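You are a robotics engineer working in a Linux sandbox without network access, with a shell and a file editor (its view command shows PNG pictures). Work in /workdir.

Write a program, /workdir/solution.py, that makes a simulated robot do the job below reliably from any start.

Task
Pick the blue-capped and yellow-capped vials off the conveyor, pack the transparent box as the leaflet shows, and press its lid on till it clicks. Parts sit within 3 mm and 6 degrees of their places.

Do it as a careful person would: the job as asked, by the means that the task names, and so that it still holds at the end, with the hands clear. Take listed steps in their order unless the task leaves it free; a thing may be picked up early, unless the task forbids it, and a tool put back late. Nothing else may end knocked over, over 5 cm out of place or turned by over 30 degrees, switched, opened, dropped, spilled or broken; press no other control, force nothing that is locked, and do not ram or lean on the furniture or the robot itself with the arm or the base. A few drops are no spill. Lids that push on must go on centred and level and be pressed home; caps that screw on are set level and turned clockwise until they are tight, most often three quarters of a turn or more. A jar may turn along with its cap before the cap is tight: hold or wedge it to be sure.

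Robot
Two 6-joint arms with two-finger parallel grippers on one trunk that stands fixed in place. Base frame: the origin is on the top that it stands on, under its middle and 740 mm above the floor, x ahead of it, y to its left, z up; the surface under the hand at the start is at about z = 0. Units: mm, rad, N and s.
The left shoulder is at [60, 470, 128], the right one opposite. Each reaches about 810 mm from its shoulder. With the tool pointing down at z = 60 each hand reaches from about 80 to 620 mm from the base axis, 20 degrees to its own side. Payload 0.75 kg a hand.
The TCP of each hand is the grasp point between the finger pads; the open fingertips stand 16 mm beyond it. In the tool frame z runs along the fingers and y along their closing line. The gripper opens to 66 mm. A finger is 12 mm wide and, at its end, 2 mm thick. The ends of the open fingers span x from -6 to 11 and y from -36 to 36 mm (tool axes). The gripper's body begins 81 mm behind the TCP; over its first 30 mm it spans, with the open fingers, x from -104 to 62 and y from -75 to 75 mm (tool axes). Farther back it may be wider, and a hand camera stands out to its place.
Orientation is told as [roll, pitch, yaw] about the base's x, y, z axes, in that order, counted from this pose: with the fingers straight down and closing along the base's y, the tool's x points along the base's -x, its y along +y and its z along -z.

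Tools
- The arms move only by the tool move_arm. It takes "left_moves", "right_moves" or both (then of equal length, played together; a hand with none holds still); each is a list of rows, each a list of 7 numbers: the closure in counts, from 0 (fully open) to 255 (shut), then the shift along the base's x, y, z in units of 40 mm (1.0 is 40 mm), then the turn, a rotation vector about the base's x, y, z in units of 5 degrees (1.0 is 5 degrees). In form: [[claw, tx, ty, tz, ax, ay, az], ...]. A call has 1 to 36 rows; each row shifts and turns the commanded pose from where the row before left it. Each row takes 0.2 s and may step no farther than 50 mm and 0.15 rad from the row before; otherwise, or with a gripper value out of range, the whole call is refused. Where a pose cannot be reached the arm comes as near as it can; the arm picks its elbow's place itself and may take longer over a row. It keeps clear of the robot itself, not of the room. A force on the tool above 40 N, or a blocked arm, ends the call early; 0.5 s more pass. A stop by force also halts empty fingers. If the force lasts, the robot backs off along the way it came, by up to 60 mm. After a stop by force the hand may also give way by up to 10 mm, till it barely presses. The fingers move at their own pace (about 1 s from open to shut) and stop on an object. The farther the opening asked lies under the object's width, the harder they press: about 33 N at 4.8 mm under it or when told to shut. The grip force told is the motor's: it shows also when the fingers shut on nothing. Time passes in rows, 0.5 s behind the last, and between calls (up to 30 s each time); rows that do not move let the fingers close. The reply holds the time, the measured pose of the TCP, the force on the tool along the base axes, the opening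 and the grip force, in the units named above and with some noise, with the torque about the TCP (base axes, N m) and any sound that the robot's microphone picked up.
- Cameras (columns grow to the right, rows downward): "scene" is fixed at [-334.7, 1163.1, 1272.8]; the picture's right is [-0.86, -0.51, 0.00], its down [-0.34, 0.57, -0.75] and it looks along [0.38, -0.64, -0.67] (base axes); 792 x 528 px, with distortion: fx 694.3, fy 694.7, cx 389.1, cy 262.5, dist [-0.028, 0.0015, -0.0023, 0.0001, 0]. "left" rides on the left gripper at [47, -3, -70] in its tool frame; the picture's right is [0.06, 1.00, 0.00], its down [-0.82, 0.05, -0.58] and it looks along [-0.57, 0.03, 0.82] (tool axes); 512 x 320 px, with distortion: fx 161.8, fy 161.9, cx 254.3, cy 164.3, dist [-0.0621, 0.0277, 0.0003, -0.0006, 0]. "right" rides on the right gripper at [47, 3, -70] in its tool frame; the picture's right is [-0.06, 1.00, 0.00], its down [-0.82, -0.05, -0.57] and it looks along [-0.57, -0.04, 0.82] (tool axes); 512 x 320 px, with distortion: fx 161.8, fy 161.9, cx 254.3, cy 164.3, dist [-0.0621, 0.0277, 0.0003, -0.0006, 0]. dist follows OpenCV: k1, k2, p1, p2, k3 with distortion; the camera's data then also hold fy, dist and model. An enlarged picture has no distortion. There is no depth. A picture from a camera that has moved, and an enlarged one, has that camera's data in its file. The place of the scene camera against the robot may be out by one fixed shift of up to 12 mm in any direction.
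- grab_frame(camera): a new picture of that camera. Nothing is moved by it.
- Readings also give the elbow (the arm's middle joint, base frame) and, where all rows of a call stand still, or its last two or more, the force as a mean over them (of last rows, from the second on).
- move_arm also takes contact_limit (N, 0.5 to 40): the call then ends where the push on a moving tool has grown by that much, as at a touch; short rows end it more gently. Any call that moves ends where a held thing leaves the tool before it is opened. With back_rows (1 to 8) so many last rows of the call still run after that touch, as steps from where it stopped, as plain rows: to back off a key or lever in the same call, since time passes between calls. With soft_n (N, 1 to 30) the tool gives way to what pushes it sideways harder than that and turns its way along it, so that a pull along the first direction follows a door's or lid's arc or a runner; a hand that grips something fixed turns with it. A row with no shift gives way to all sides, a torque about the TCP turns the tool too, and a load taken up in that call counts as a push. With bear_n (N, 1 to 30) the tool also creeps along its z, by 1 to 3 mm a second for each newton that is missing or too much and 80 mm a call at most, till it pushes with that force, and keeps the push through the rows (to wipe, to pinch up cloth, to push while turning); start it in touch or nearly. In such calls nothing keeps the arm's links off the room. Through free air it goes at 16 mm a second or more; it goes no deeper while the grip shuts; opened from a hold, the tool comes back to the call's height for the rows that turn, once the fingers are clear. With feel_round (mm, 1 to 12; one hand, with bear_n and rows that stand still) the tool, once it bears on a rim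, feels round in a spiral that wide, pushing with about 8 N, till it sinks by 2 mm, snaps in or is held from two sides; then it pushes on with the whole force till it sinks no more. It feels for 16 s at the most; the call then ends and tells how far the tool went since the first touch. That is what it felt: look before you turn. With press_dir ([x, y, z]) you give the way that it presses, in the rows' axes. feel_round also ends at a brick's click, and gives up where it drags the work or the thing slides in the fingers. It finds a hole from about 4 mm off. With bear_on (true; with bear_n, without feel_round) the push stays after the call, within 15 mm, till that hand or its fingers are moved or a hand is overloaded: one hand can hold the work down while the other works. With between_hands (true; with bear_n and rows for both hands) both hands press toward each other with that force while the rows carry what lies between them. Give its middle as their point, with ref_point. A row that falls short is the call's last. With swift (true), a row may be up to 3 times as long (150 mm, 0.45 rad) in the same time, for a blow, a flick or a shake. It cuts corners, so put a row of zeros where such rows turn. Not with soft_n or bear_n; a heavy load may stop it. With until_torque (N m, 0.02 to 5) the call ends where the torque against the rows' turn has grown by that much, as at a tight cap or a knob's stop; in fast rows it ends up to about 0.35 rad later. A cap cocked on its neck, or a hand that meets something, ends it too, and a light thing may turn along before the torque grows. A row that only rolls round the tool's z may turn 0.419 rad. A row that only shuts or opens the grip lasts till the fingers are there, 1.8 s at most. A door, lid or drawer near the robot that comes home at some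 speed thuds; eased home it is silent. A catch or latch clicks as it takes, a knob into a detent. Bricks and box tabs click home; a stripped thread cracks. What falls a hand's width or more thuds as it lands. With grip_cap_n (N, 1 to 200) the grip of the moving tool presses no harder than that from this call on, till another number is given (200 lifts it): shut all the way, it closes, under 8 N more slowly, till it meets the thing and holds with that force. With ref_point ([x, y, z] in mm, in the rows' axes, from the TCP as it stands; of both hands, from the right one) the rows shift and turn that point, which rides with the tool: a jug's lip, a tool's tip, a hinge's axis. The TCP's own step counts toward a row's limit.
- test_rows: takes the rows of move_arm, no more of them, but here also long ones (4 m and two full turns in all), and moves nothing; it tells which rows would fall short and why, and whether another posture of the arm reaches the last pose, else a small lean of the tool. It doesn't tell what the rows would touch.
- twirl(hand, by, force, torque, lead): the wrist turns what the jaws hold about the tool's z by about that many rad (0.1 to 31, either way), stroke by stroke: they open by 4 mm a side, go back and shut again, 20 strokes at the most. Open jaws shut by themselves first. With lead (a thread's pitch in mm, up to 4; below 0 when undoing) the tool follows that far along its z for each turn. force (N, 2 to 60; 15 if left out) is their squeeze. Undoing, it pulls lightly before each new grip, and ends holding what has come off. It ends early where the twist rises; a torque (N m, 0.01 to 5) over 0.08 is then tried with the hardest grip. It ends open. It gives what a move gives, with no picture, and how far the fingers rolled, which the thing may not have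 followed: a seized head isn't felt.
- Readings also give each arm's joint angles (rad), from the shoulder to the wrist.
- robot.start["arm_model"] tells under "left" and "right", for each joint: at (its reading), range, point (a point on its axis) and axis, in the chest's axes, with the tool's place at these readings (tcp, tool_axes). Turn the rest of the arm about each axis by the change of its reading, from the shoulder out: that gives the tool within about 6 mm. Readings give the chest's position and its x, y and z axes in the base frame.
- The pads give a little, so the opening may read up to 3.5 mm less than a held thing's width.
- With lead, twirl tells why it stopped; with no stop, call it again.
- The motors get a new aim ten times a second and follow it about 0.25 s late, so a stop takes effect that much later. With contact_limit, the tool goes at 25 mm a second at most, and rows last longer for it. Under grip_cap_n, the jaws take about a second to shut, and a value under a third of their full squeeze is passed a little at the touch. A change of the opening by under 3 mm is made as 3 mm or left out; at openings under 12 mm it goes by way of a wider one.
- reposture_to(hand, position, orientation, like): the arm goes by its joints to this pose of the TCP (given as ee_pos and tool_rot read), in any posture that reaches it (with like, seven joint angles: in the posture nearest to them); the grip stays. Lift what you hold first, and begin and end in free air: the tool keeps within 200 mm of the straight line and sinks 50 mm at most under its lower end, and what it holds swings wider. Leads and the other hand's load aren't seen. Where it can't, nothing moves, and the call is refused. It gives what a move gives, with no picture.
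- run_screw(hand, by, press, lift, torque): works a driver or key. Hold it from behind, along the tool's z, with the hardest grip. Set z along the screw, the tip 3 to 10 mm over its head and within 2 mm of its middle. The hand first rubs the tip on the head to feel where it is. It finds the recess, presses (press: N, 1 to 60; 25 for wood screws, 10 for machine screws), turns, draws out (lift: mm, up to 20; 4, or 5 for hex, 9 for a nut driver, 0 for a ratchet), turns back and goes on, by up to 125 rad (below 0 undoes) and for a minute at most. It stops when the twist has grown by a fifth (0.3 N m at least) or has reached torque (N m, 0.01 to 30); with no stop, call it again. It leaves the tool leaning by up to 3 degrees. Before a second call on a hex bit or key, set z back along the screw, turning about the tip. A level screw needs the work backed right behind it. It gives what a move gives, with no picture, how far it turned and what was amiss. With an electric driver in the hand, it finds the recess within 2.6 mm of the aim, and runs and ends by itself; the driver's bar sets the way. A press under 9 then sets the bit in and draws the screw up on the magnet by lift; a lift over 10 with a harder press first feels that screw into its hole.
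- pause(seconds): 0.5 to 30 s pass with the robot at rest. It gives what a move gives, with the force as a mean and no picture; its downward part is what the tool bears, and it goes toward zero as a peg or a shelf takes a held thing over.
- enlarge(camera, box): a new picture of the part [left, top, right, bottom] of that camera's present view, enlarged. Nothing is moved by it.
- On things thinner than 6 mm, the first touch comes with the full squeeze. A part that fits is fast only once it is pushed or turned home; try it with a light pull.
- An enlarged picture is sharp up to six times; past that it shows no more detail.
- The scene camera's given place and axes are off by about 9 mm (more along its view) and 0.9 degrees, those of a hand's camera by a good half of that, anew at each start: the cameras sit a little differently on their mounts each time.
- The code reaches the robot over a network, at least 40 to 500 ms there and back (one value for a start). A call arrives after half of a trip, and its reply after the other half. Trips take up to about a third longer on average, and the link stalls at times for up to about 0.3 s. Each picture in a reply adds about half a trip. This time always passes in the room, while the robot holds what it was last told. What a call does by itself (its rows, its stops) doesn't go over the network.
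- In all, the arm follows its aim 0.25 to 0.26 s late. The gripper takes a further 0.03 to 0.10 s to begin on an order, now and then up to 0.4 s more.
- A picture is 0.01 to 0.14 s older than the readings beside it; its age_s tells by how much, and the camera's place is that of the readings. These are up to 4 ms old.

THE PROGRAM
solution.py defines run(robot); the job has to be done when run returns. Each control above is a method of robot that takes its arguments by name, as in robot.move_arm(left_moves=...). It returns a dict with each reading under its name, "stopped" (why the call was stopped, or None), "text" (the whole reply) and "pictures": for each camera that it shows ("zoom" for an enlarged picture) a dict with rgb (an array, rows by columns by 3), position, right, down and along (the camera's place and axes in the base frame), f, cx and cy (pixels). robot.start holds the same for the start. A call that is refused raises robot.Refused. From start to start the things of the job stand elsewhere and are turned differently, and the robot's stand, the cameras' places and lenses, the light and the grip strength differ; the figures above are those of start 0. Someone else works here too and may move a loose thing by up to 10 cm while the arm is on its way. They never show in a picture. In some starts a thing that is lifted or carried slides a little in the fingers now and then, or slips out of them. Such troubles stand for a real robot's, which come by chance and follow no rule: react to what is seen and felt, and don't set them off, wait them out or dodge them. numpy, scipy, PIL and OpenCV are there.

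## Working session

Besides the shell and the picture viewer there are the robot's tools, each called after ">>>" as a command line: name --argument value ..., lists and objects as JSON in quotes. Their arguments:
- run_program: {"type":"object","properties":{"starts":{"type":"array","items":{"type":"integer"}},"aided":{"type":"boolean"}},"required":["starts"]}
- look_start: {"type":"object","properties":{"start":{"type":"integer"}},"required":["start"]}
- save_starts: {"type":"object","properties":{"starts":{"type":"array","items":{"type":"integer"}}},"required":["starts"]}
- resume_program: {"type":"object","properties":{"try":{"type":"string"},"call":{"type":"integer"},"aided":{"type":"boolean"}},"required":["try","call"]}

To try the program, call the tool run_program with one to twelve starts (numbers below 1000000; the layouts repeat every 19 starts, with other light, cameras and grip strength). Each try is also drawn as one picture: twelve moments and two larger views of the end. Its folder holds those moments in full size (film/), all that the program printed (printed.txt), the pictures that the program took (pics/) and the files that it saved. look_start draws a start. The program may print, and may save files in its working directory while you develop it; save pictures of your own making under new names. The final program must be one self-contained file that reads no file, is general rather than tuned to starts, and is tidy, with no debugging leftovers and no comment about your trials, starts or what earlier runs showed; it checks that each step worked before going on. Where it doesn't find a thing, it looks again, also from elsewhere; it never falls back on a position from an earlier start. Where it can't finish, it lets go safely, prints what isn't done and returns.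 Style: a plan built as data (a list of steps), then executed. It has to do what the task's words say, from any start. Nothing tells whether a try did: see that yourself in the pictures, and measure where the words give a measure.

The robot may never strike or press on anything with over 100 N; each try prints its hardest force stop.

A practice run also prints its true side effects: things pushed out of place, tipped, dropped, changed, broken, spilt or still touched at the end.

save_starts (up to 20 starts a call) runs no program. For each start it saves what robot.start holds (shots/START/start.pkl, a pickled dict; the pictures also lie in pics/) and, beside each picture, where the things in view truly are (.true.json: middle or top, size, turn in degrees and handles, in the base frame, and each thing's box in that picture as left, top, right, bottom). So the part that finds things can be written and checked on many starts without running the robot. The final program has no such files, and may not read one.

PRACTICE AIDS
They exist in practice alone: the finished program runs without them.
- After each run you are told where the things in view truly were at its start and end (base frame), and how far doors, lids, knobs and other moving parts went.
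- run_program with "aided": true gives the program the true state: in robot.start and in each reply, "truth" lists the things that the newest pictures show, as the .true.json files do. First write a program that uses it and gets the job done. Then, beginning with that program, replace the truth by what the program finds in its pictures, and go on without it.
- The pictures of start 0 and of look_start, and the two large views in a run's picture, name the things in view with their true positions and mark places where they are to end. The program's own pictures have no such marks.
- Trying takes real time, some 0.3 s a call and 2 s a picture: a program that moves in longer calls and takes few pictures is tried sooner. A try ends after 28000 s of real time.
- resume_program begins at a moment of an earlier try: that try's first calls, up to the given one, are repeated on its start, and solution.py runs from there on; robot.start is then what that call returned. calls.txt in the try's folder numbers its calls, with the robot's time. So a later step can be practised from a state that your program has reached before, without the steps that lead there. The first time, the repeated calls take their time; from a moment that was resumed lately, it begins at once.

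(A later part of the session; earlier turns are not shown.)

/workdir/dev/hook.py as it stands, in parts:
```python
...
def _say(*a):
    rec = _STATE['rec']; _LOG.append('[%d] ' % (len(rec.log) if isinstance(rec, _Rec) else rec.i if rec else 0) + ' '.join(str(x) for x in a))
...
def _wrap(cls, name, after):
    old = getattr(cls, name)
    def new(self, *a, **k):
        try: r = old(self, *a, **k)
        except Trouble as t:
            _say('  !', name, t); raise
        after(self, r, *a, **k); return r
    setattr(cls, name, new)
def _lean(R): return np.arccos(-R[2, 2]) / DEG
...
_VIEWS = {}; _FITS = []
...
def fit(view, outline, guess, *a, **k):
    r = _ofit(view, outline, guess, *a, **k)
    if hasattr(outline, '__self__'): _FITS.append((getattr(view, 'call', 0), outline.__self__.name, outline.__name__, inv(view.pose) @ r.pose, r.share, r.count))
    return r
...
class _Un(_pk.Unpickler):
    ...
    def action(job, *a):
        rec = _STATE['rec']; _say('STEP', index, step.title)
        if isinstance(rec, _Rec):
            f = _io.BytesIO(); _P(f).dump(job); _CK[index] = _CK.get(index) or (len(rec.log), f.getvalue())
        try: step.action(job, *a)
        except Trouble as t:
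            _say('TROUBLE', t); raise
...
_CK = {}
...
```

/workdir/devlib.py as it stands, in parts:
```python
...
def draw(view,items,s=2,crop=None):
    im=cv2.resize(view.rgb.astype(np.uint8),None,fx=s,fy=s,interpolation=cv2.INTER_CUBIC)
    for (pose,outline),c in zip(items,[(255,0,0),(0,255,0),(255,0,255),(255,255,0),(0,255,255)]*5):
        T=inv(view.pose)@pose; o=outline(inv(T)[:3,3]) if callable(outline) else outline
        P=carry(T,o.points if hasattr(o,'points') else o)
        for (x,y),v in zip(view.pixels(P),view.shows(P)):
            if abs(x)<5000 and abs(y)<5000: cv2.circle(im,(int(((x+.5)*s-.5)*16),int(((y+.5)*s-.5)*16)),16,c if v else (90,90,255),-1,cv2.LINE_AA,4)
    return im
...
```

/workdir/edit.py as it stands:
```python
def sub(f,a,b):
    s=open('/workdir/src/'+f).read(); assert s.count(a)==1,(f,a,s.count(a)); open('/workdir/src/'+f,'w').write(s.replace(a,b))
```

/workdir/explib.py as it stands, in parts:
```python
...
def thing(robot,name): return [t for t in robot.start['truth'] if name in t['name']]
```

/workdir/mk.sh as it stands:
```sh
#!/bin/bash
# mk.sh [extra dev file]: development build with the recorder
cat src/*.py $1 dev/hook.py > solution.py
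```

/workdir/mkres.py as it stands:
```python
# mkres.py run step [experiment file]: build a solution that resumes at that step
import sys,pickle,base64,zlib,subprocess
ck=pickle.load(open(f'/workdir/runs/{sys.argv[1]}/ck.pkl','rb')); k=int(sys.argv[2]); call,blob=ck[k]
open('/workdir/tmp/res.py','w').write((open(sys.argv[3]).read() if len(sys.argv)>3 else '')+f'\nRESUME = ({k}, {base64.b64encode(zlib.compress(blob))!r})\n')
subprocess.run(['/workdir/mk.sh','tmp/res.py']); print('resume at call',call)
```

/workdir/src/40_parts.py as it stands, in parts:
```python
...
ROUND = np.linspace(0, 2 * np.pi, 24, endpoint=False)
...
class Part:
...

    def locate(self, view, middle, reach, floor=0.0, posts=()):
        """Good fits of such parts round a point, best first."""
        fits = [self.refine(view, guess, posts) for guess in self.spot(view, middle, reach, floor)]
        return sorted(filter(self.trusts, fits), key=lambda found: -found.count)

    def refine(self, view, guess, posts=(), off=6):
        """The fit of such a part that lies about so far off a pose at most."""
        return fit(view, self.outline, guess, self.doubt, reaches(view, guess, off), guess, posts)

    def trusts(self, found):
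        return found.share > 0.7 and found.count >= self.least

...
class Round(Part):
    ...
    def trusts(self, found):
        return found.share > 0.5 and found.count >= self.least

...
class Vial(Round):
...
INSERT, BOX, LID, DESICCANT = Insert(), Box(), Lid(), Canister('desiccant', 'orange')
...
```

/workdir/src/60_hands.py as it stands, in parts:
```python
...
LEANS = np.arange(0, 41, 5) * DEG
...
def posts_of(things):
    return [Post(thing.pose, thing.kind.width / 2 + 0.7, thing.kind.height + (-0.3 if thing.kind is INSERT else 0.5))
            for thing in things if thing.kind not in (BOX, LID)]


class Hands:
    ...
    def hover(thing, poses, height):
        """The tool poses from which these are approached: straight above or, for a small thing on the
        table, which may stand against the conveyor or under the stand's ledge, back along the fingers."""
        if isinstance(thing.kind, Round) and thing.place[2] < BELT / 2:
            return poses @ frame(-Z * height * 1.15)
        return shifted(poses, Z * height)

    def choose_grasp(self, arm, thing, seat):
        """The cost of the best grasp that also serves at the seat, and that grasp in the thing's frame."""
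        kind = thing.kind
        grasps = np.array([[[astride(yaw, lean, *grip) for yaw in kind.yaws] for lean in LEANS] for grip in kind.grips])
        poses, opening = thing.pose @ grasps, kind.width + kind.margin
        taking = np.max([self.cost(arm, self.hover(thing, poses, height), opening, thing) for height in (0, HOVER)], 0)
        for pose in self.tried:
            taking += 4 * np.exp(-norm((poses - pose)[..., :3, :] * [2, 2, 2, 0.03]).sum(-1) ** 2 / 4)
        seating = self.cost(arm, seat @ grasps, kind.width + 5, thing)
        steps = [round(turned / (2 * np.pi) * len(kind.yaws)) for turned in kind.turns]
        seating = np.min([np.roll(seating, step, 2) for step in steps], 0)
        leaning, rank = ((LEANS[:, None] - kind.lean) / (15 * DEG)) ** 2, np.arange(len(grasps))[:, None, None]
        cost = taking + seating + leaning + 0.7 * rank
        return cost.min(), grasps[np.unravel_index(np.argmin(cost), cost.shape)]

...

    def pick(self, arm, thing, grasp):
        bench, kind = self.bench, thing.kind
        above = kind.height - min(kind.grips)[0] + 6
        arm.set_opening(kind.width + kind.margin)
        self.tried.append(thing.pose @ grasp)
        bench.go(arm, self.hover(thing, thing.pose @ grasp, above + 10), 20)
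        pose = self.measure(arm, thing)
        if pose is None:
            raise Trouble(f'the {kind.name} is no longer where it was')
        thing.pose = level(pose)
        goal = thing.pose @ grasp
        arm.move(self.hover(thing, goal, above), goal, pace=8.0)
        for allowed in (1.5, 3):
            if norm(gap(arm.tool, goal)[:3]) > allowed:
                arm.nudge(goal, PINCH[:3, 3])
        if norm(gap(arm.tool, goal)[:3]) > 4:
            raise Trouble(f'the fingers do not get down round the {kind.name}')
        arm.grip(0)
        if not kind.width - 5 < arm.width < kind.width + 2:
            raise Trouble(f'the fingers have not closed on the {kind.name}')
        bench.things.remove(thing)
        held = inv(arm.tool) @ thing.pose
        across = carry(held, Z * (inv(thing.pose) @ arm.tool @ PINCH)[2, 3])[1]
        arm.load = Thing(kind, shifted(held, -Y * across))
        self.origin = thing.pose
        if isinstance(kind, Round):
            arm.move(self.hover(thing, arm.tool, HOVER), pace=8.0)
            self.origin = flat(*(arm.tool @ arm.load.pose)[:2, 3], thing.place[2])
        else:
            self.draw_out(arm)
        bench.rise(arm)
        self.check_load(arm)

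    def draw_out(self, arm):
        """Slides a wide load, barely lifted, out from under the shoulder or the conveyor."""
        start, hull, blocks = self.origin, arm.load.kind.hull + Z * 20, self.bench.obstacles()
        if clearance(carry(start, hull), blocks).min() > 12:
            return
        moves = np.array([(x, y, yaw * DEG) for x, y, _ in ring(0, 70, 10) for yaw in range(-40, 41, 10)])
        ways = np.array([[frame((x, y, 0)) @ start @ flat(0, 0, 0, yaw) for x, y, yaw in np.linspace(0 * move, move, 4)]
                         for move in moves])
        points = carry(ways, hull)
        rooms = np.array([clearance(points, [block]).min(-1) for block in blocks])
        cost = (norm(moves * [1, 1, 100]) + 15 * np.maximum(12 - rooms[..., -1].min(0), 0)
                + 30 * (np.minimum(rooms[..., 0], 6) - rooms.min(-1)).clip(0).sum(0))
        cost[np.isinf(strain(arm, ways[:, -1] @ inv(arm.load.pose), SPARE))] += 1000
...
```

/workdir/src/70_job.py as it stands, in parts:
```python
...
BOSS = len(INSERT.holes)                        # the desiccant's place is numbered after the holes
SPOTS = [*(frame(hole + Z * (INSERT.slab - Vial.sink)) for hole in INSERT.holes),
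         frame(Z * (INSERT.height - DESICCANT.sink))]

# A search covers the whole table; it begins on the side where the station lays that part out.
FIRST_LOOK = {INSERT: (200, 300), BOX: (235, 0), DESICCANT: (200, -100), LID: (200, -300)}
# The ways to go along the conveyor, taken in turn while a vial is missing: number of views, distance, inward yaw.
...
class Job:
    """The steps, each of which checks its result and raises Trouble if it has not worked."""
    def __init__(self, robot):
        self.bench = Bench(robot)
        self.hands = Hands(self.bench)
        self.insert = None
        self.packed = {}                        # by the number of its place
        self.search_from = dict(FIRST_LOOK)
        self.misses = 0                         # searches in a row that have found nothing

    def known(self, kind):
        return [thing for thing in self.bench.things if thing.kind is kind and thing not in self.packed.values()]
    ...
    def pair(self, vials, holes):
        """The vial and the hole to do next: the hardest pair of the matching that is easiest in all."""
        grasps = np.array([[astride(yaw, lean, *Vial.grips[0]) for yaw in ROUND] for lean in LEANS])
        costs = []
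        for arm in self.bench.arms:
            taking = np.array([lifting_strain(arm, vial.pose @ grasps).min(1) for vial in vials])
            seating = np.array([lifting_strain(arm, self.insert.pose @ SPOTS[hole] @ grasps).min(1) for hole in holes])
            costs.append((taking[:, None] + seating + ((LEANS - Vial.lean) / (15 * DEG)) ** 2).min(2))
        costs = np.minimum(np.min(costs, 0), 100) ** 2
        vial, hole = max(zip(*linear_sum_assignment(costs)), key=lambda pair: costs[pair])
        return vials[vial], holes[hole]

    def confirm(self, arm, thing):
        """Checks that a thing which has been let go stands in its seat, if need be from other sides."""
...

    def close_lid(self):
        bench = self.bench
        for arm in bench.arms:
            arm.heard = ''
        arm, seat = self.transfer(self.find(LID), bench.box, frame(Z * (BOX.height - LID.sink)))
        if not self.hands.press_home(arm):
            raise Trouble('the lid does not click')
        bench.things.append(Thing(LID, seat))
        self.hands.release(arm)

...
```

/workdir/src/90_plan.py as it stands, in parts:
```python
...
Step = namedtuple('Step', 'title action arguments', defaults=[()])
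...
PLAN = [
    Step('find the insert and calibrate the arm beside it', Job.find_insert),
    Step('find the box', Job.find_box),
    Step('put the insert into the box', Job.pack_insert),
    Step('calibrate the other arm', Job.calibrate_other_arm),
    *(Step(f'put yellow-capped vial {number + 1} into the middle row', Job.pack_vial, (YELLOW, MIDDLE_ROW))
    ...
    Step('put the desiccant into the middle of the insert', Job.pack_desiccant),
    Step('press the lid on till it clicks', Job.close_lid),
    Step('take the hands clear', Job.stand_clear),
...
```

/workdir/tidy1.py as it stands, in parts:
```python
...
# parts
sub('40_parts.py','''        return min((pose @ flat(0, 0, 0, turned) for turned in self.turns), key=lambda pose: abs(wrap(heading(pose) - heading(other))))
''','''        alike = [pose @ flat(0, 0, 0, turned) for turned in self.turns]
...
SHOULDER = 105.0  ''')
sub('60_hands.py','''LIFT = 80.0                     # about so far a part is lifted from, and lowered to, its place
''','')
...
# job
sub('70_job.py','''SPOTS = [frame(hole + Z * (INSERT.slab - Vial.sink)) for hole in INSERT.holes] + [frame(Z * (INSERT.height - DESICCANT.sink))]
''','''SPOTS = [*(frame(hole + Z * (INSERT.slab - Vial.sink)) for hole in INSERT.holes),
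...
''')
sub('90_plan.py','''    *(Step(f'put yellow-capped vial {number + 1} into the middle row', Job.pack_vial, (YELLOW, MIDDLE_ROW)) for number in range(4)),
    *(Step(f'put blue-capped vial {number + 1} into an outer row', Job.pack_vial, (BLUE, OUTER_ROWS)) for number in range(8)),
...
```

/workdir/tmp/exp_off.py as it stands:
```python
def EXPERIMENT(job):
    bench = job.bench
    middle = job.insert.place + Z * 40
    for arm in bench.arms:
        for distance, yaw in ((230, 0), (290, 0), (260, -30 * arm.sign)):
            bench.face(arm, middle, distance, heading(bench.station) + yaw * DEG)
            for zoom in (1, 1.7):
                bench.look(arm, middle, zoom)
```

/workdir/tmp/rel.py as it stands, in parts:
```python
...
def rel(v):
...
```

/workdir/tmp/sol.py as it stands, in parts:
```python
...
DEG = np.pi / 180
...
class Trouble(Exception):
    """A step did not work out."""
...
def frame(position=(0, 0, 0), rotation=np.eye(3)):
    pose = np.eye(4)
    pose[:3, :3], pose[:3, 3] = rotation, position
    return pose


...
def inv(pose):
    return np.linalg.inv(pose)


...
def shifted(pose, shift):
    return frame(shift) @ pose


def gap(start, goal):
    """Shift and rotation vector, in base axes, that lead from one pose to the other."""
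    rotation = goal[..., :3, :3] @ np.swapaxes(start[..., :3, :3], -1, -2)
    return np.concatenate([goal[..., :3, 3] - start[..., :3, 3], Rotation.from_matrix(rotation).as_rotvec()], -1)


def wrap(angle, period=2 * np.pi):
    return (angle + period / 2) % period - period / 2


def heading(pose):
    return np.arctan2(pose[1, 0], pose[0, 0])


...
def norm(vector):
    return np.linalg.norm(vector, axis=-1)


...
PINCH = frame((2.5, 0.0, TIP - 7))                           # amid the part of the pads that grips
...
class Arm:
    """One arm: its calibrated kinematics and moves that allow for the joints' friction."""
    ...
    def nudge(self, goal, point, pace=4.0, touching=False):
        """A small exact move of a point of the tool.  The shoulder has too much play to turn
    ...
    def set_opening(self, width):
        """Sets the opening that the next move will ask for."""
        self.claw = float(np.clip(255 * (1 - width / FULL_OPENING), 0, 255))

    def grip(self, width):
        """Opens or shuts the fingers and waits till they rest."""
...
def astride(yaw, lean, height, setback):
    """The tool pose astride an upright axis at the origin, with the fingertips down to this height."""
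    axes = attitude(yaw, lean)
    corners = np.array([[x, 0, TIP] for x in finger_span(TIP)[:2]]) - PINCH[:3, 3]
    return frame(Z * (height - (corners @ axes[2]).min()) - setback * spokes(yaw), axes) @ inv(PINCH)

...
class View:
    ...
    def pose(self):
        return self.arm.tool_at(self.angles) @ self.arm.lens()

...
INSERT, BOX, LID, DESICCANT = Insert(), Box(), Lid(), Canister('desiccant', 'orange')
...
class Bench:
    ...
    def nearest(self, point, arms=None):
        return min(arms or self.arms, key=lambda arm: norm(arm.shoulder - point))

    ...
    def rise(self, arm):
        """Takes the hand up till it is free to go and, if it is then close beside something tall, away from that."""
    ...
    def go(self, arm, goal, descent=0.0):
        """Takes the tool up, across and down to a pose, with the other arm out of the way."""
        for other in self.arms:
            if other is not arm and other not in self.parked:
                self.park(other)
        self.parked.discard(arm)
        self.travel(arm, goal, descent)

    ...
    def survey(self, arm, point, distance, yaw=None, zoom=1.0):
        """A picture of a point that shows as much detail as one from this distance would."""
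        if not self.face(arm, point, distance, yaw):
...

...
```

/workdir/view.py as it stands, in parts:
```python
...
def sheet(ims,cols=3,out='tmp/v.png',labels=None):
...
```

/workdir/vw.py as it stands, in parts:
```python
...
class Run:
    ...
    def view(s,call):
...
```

```bash
cd /workdir && python mkres.py 043_start610 17 tmp/exp_off.py && cat > tmp/rel2.py <<'E'
import sys; sys.path.insert(0,'/workdir'); sys.path.insert(0,'/workdir/tmp')
from vw import *
from rel import rel
for run in sys.argv[1:]:
    R=Run(run); print(R.name); ims=[]
    for c in sorted(R.views):
        v=R.view(c); r=rel(v)
        print('  ',c,R.views[c]['side'][0],'f %.0f'%v.focal[0],r and '%5.1f %5.1f %5.2f sd %.2f %.2f box %.2f/%d ins %.2f/%d dist %.0f ang %.0f'%r)
        box=[t for t in v.things if t.kind is BOX][0]
        ims.append(draw(v,[(box.pose,BOX.mouth)],1))
sheet(ims,3)
E
python tmp/rel2.py 045_600
```

```text
resume at call 431
045_start600
   2 l f 162  -0.8  -0.1  0.08 sd 0.17 0.35 box 1.00/91 ins 0.92/196 dist 272 ang 15
   3 l f 266  -1.2  -0.0  0.06 sd 0.12 0.21 box 1.00/93 ins 0.92/198 dist 272 ang 15
   5 l f 162  -1.1  -0.0  0.01 sd 0.21 0.18 box 1.00/144 ins 0.88/212 dist 331 ang 24
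   6 l f 266  -1.1   0.1  0.01 sd 0.13 0.13 box 0.97/139 ins 0.91/223 dist 331 ang 24
   8 l f 162  -0.8  -0.0  0.00 sd 0.19 0.19 box 0.97/114 ins 0.92/196 dist 304 ang 15
   9 l f 266  -1.1   0.2  0.01 sd 0.13 0.11 box 0.97/114 ins 0.94/203 dist 304 ang 15
   12 r f 162  -0.6  -0.1  0.18 sd 0.18 0.17 box 0.99/114 ins 0.91/201 dist 259 ang 24
   13 r f 266  -0.8  -0.2  0.02 sd 0.11 0.09 box 0.94/110 ins 0.94/216 dist 259 ang 24
   15 r f 162  -1.4   0.1 -0.08 sd 0.24 0.22 box 0.84/121 ins 0.83/186 dist 324 ang 32
   16 r f 266  -1.5  -0.1 -0.01 sd 0.13 0.16 box 0.89/128 ins 0.89/203 dist 324 ang 32
   18 r f 162  -0.6  -0.3  0.03 sd 0.21 0.24 box 0.88/111 ins 0.81/183 dist 302 ang 23
   19 r f 266  -0.7  -0.1  0.03 sd 0.11 0.12 box 0.96/121 ins 0.94/216 dist 302 ang 23
```

View /workdir/tmp/v.png

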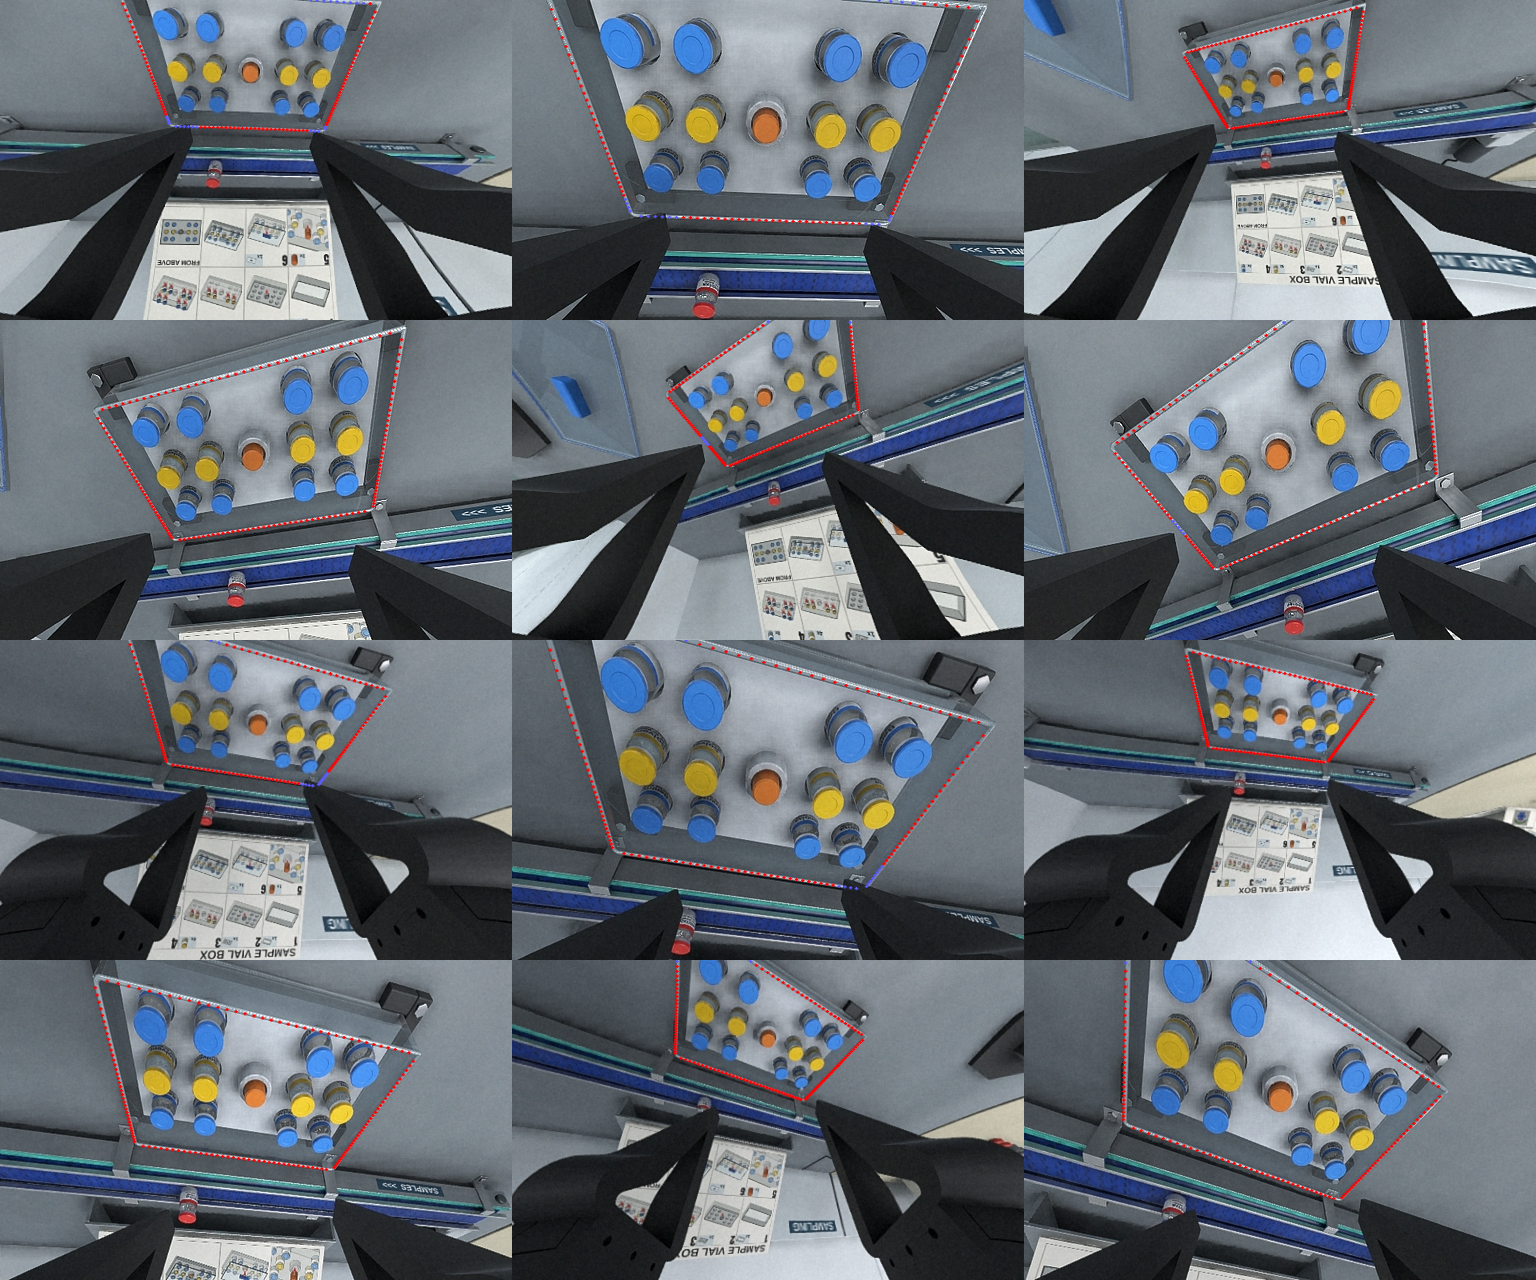

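>>> resume_program --try "043_start610" --call 431

```text
start 610: the program ran to its end; ended at 699 s after 20 calls; force stops 0; side effects: none; picture: runs/046_start610/film.png
truly, at the start (base frame, mm): vial insert middle [168.0, 186.0, 19.0], turned 114.0 degrees; blue-capped sample vial middle [421.0, 290.0, 74.0], turned 39.0 degrees; blue-capped sample vial middle [426.0, 176.0, 74.0], turned -102.0 degrees; yellow-capped solvent vial middle [425.0, 115.0, 74.0], turned -135.0 degrees; blue-capped sample vial middle [435.0, 65.0, 74.0], turned -12.0 degrees; blue-capped sample vial middle [435.0, -5.0, 74.0], turned -50.0 degrees; yellow-capped solvent vial middle [432.0, -84.0, 74.0], turned 125.0 degrees; blue-capped sample vial middle [435.0, -135.0, 74.0], turned -86.0 degrees; blue-capped sample vial middle [434.0, -246.0, 74.0], turned -117.0 degrees; yellow-capped solvent vial middle [434.0, -307.0, 74.0], turned -138.0 degrees; blue-capped sample vial middle [430.0, -375.0, 74.0], turned -101.0 degrees; blue-capped sample vial middle [420.0, -474.0, 74.0], turned 30.0 degrees; yellow-capped solvent vial middle [424.0, -517.0, 74.0], turned 10.0 degrees; desiccant canister middle [485.0, -415.0, 16.0], turned -62.0 degrees; transparent lid middle [254.0, -430.0, 16.0], turned -28.0 degrees; red-capped sample vial middle [434.0, -184.0, 74.0], turned -134.0 degrees
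truly, at the end (base frame, mm): vial insert middle [273.0, -124.0, 23.0], turned 90.0 degrees; blue-capped sample vial middle [315.0, -39.0, 31.0], turned -5.0 degrees; blue-capped sample vial middle [232.0, -37.0, 31.0], turned -162.0 degrees; yellow-capped solvent vial middle [274.0, -38.0, 31.0], turned -180.0 degrees; blue-capped sample vial middle [232.0, -79.0, 31.0], turned -71.0 degrees; blue-capped sample vial middle [232.0, -169.0, 31.0], turned 9.0 degrees; yellow-capped solvent vial middle [273.0, -80.0, 31.0], turned 140.0 degrees; blue-capped sample vial middle [313.0, -211.0, 31.0], turned -130.0 degrees; blue-capped sample vial middle [314.0, -80.0, 31.0], turned -117.0 degrees; yellow-capped solvent vial middle [272.0, -211.0, 31.0], turned -93.0 degrees; blue-capped sample vial middle [313.0, -170.0, 31.0], turned -86.0 degrees; blue-capped sample vial middle [231.0, -211.0, 31.0], turned 120.0 degrees; yellow-capped solvent vial middle [272.0, -170.0, 31.0], turned 54.0 degrees; desiccant canister middle [273.0, -125.0, 38.0], turned -2.0 degrees; transparent lid middle [254.0, -430.0, 16.0], turned -28.0 degrees; large transparent box middle [274.0, -124.0, 31.0], turned -90.0 degrees
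real 19 s, cpu 1 s, calls 20, pictures 12
```

```bash
cd /workdir && python tmp/rel2.py 046_610; cat edit.py
```

```text
046_start610
   3 l f 162  -0.5  -0.1 -0.11 sd 0.19 0.33 box 0.76/78 ins 0.82/157 dist 257 ang 33
   4 l f 266 None
   6 l f 162  -0.1  -0.7  0.03 sd 0.24 0.40 box 0.71/90 ins 0.88/186 dist 325 ang 32
   7 l f 266  -0.5  -0.7 -0.11 sd 0.13 0.24 box 0.72/91 ins 0.92/198 dist 325 ang 32
   9 l f 162   0.1  -0.2 -0.02 sd 0.19 0.39 box 0.78/95 ins 0.91/184 dist 298 ang 32
   10 l f 266  -0.3  -0.2 -0.10 sd 0.12 0.25 box 0.77/95 ins 0.89/190 dist 298 ang 32
   13 r f 162  -1.1  -0.7 -0.30 sd 0.21 0.29 box 1.00/89 ins 0.90/213 dist 267 ang 6
   14 r f 266  -1.3  -0.5 -0.22 sd 0.12 0.16 box 0.99/88 ins 0.92/225 dist 267 ang 6
   16 r f 162  -1.2  -0.7 -0.12 sd 0.25 0.17 box 0.99/130 ins 0.95/267 dist 331 ang 6
   17 r f 266  -1.3  -0.4 -0.08 sd 0.12 0.10 box 0.99/130 ins 0.95/259 dist 331 ang 6
   19 r f 162  -1.0  -0.4 -0.04 sd 0.24 0.18 box 1.00/104 ins 0.92/218 dist 302 ang 6
   20 r f 266  -1.3  -0.5 -0.00 sd 0.13 0.11 box 0.99/103 ins 0.94/231 dist 302 ang 6
def sub(f,a,b):
    s=open('/workdir/src/'+f).read(); assert s.count(a)==1,(f,a,s.count(a)); open('/workdir/src/'+f,'w').write(s.replace(a,b))
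```

```bash
cd /workdir && python - <<'E'
from edit import sub
sub('60_hands.py','''    def pick(self, arm, thing, grasp):
        bench, kind = self.bench, thing.kind
        above = kind.height - min(kind.grips)[0] + 6
        arm.set_opening(kind.width + kind.margin)
        self.tried.append(thing.pose @ grasp)
        bench.go(arm, self.hover(thing, thing.pose @ grasp, above + 10), 20)
''','''    def straddle(self, arm, thing, grasp, opening):
        """Measures a thing from just above and takes the open fingers down round it; gives the pose aimed at."""
        kind = thing.kind
        above = kind.height - min(kind.grips)[0] + 6
        arm.set_opening(opening)
        self.bench.go(arm, self.hover(thing, thing.pose @ grasp, above + 10), 20)
''')
sub('60_hands.py','''            raise Trouble(f'the fingers do not get down round the {kind.name}')
        arm.grip(0)
''','''            raise Trouble(f'the fingers do not get down round the {kind.name}')
        return goal

    def slide(self, thing, shift):
        """Moves a small round thing by a short shift, by shutting the fingers on it from where it is to be."""
        kind, shift = thing.kind, shift @ thing.pose[:3, :3]
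        yaws, opening = np.arctan2(shift[1], shift[0]) + ROUND[[6, 18]], kind.width + kind.margin + 2 * norm(shift)
        grasps = np.array([shifted(astride(yaw, lean, *kind.grips[0]), shift) for yaw in yaws for lean in LEANS])
        costs = np.array([self.cost(arm, thing.pose @ grasps, opening, thing) for arm in self.bench.arms])
        costs += np.tile(kind.leaning(LEANS), len(yaws))
        if np.isinf(costs.min()):
            raise Trouble(f'there is no way to slide the {kind.name}')
        side, best = np.unravel_index(np.argmin(costs), costs.shape)
        arm = self.bench.arms[side]
        goal = self.straddle(arm, thing, grasps[best], opening)
        for _ in range(3):
            if abs((inv(goal) @ arm.tool @ PINCH)[1, 3]) > 0.4:
                arm.nudge(goal, PINCH[:3, 3])
        arm.grip(0)
        arm.grip(opening)
        self.bench.rise(arm)
        return arm

    def pick(self, arm, thing, grasp):
        bench, kind = self.bench, thing.kind
        self.tried.append(thing.pose @ grasp)
        self.straddle(arm, thing, grasp, kind.width + kind.margin)
        arm.grip(0)
''')
sub('60_hands.py','''        leaning, rank = ((LEANS[:, None] - kind.lean) / (15 * DEG)) ** 2, np.arange(len(grasps))[:, None, None]
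        cost = taking + seating + leaning + 0.7 * rank
''','''        cost = taking + seating + kind.leaning(LEANS[:, None]) + 0.7 * np.arange(len(grasps))[:, None, None]
''')
sub('70_job.py','''seating + ((LEANS - Vial.lean) / (15 * DEG)) ** 2).min(2))''','''seating + Vial.leaning(LEANS)).min(2))''')
sub('40_parts.py','''    def locate(self, view, middle, reach, floor=0.0, posts=()):
        """Good fits of such parts round a point, best first."""
''','''    @classmethod
    def leaning(cls, leans):
        """How ill these leans of the tool suit it."""
        return ((leans - cls.lean) / (15 * DEG)) ** 2

    def locate(self, view, middle, reach, floor=0.0, posts=()):
        """Good fits of such parts round a point, best first."""
''')
sub('70_job.py','''    def close_lid(self):
''','''    def centre_insert(self):
        """Seating the parts shoves the insert about within its play in the box.  If it has gone far, it is drawn
        back by the desiccant, so that all parts end near their places in the box as well as in the insert."""
        def beside(outline, spot):
            """The fit of something that lies level with the insert."""
            guess = insert.pose @ spot
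            return fit(view, outline, guess, (3, 3, 0.1, 0.02, 0.02, 1), [5, 3, 2, 2], guess, posts)

        bench, desiccant = self.bench, self.packed[BOSS]
        arm, middle = bench.nearest(desiccant.place), desiccant.place + Z * DESICCANT.height / 2
        for yaw in self.centring_looks:
            view = bench.survey(arm, middle, 270, heading(bench.station) - arm.sign * yaw, 1.6)
            posts = posts_of(thing for thing in (self.insert, *self.packed.values()) if thing is not desiccant)
            insert = INSERT.refine(view, self.insert.pose, posts_of(self.packed.values()))
            box, handle = beside(BOX.mouth, frame(-Z * BOX.floor)), beside(DESICCANT.outline, SPOTS[BOSS])
            if INSERT.trusts(insert) and BOX.trusts(box) and DESICCANT.trusts(handle):
                drift, off = (gap(box.pose, found.pose)[:3] * [1, 1, 0] for found in (insert, handle))
                if norm(drift) < GREATEST_DRIFT:
                    return
                self.confirm(self.hands.slide(desiccant, -off - BORE_PLAY * drift / norm(drift)), desiccant)

    def close_lid(self):
''')
sub('70_job.py','''        self.misses = 0                         # searches in a row that have found nothing
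''','''        self.misses = 0                         # searches in a row that have found nothing
        self.centring_looks = iter(np.array([0, 20, 0, 20]) * DEG)      # their inward yaws; each is used once
''')
sub('70_job.py','''
# A search covers''','''BORE_PLAY = 1.0                                 # of the desiccant in the insert, to each side
GREATEST_DRIFT = 1.3                            # so far off the middle of the box the insert may be left

# A search covers''')
sub('90_plan.py','''    Step('press the lid on''','''    Step('centre the insert in the box', Job.centre_insert),
    Step('press the lid on''')
E
cat >> dev/hook.py <<'E'
_wrap(Hands, 'slide', lambda s, r, thing, shift: _say('  slid', r.side, shift))
_wrap(Hands, 'straddle', lambda s, r, arm, thing, grasp, opening: _say('  astride miss', (inv(r) @ arm.tool)[:3, 3], 'lean %.0f' % _lean(r)))
_ogrip = Arm.grip
def _ngrip(s, width):
    before = s.tool; _ogrip(s, width)
    if _CK.get('centring'): _say('    grip', width, 'w', s.width, 'tool moved', (inv(before @ PINCH) @ s.tool @ PINCH)[:3, 3])
Arm.grip = _ngrip
_ocentre = [s for s in PLAN if s.title.startswith('centre')][0]
def _centre(job):
    _CK['centring'] = True; n = len(_FITS)
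    try: _ocentre.action(job)
    finally:
        _CK['centring'] = False
        for c in sorted({f[0] for f in _FITS[n:] if f[1] == 'box'}):
            F = {f[1]: f for f in _FITS[n:] if f[0] == c}; P = {k: _VIEWS[c]['pose'] @ f[3] for k, f in F.items()}
            _say('  DRIFT', c, _VIEWS[c]['side'], gap(P['box'], P['insert'])[:2], '%.2f' % (wrap(heading(P['insert']) - heading(P['box']), np.pi) / DEG), 'handle', gap(P['box'], P['desiccant'])[:2], [(round(f[4], 2), f[5]) for f in F.values()])
PLAN[PLAN.index(_ocentre)] = _ocentre._replace(action=_centre)
E
cat > tmp/exp_c.py <<'E'
def EXPERIMENT(job):
    global GREATEST_DRIFT
    GREATEST_DRIFT = 0.5
    job.centring_looks = iter(np.array([0, 20, 0, 20]) * DEG)
    _centre(job)
E
python mkres.py 043_start610 17 tmp/exp_c.py; awk 'length>120' src/*.py
```

```text
resume at call 431
```

>>> resume_program --try "043_start610" --call 431

```text
start 610: the program ran to its end; ended at 759 s after 55 calls; force stops 0; side effects: none; picture: runs/047_start610/film.png
truly, at the start (base frame, mm): vial insert middle [168.0, 186.0, 19.0], turned 114.0 degrees; blue-capped sample vial middle [421.0, 290.0, 74.0], turned 39.0 degrees; blue-capped sample vial middle [426.0, 176.0, 74.0], turned -102.0 degrees; yellow-capped solvent vial middle [425.0, 115.0, 74.0], turned -135.0 degrees; blue-capped sample vial middle [435.0, 65.0, 74.0], turned -12.0 degrees; blue-capped sample vial middle [435.0, -5.0, 74.0], turned -50.0 degrees; yellow-capped solvent vial middle [432.0, -84.0, 74.0], turned 125.0 degrees; blue-capped sample vial middle [435.0, -135.0, 74.0], turned -86.0 degrees; blue-capped sample vial middle [434.0, -246.0, 74.0], turned -117.0 degrees; yellow-capped solvent vial middle [434.0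, -307.0, 74.0], turned -138.0 degrees; blue-capped sample vial middle [430.0, -375.0, 74.0], turned -101.0 degrees; blue-capped sample vial middle [420.0, -474.0, 74.0], turned 30.0 degrees; yellow-capped solvent vial middle [424.0, -517.0, 74.0], turned 10.0 degrees; desiccant canister middle [485.0, -415.0, 16.0], turned -62.0 degrees; transparent lid middle [254.0, -430.0, 16.0], turned -28.0 degrees; red-capped sample vial middle [434.0, -184.0, 74.0], turned -134.0 degrees
truly, at the end (base frame, mm): vial insert middle [274.0, -123.0, 23.0], turned 90.0 degrees; blue-capped sample vial middle [316.0, -38.0, 31.0], turned -5.0 degrees; blue-capped sample vial middle [233.0, -37.0, 31.0], turned -162.0 degrees; yellow-capped solvent vial middle [275.0, -37.0, 31.0], turned -180.0 degrees; blue-capped sample vial middle [234.0, -78.0, 31.0], turned -71.0 degrees; blue-capped sample vial middle [234.0, -168.0, 31.0], turned 9.0 degrees; yellow-capped solvent vial middle [274.0, -79.0, 31.0], turned 140.0 degrees; blue-capped sample vial middle [315.0, -79.0, 31.0], turned -117.0 degrees; yellow-capped solvent vial middle [273.0, -210.0, 31.0], turned -93.0 degrees; blue-capped sample vial middle [314.0, -169.0, 31.0], turned -86.0 degrees; blue-capped sample vial middle [232.0, -210.0, 31.0], turned 120.0 degrees; yellow-capped solvent vial middle [273.0, -169.0, 31.0], turned 54.0 degrees; desiccant canister middle [275.0, -124.0, 38.0], turned 2.0 degrees; transparent lid middle [254.0, -430.0, 16.0], turned -28.0 degrees; large transparent box middle [274.0, -124.0, 31.0], turned -90.0 degrees; red-capped sample vial middle [434.0, -184.0, 74.0], turned -134.0 degrees
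experiment: the fingers do not get down round the desiccant
real 56 s, cpu 2 s, calls 55, pictures 14
```

```bash
cd /workdir && cat runs/047_start610/log.txt | cut -c1-200
```

```text
[0] STEP 17 centre the insert in the box
[5]   measured [-3.26  0.01  0.18  0.03 -0.05  0.  ]
[7]     nudge miss [ 0.79  1.89  2.28 -0.46  0.07  0.15] z 56.0 F [-5.9 -7.7 -0.7]
[8]     nudge miss [-1.89 -2.06 -3.42 -0.89  0.37 -0.01] z 50.3 F [2.  2.  2.8]
[8]   ! straddle the fingers do not get down round the desiccant
[8]   ! slide the fingers do not get down round the desiccant
[8] TROUBLE the fingers do not get down round the desiccant
[8]   DRIFT 2 right [-1.54 -0.51] -0.20 handle [-1.27 -1.42] [(np.float64(0.86), 227), (np.float64(0.93), 112), (np.float64(1.0), 57)]
[10] STEP 17 centre the insert in the box
[15]   measured [-0.03  0.26 -0.17  0.02  0.02  0.  ]
[17]     nudge miss [-0.01 -0.49 -0.84  0.11 -0.07  0.05] z 52.8 F [-2.6 -6.2  1. ]
[17]   astride miss [0.47 0.32 0.8 ] lean 5
[19]     grip 0 w 17.7 tool moved [-0.41 -0.38  0.1 ]
[20]     grip 33.92751541744617 w 33.7 tool moved [-0.28 -0.12 -0.08]
[21]   slid right [ 2.23  1.63 -0.  ]
[22]   measured [ 1.8   1.86  0.23 -0.    0.03 -0.  ]
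[27]   measured [ 2.42  2.02  0.03 -0.01  0.01  0.  ]
[28]   astride miss [-0.39 -0.05  1.4 ] lean 5
[30]     grip 0 w 18.0 tool moved [-0.17 -0.31  0.38]
[31]     grip 30.601388840591163 w 30.9 tool moved [-0.19 -0.25  0.51]
[32]   slid right [-0.13 -1.09 -0.  ]
[33]   measured [-0.11 -1.09  0.3   0.02 -0.03  0.  ]
[38]   measured [-0.59 -1.06 -0.01  0.04 -0.06 -0.  ]
[39]   astride miss [ 0.28 -0.16  0.3 ] lean 10
[41]     grip 0 w 18.0 tool moved [0.37 0.11 0.32]
[42]     grip 29.184311923692377 w 28.9 tool moved [-0.79  0.59  0.35]
[43]   slid right [ 0.35  0.18 -0.  ]
[44]   measured [-0.2   0.47  0.28  0.04 -0.07  0.  ]
[49]   measured [ 0.72  0.71 -0.29 -0.02 -0.02 -0.  ]
[50]   astride miss [-0.64  0.13 -0.49] lean 5
[52]     grip 0 w 18.0 tool moved [-0.17  0.33  1.31]
[53]     grip 29.268866730105835 w 28.9 tool moved [ 0.15 -1.09  0.28]
[54]   slid right [-0.07 -0.43 -0.  ]
[55]   measured [ 0.32  0.07  0.15  0.01 -0.02  0.  ]
[55]   DRIFT 12 right [-1.56 -0.39] -0.14 handle [-1.26 -1.39] [(np.float64(0.89), 226), (np.float64(0.93), 115), (np.float64(1.0), 55)]
[55]   DRIFT 24 right [-0.48  0.48] 0.03 handle [0.84 0.39] [(np.float64(0.85), 204), (np.float64(0.98), 115), (np.float64(1.0), 54)]
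[55]   DRIFT 35 right [-0.61  0.27] -0.10 handle [ 0.57 -0.59] [(np.float64(0.87), 223), (np.float64(0.99), 121), (np.float64(1.0), 53)]
[55]   DRIFT 46 right [-0.49  0.37] 0.05 handle [ 0.87 -0.17] [(np.float64(0.88), 218), (np.float64(0.98), 112), (np.float64(1.0), 53)]
```

```bash
cd /workdir && ./mk.sh && python -c "import solution"
```

```text
(no output)
```

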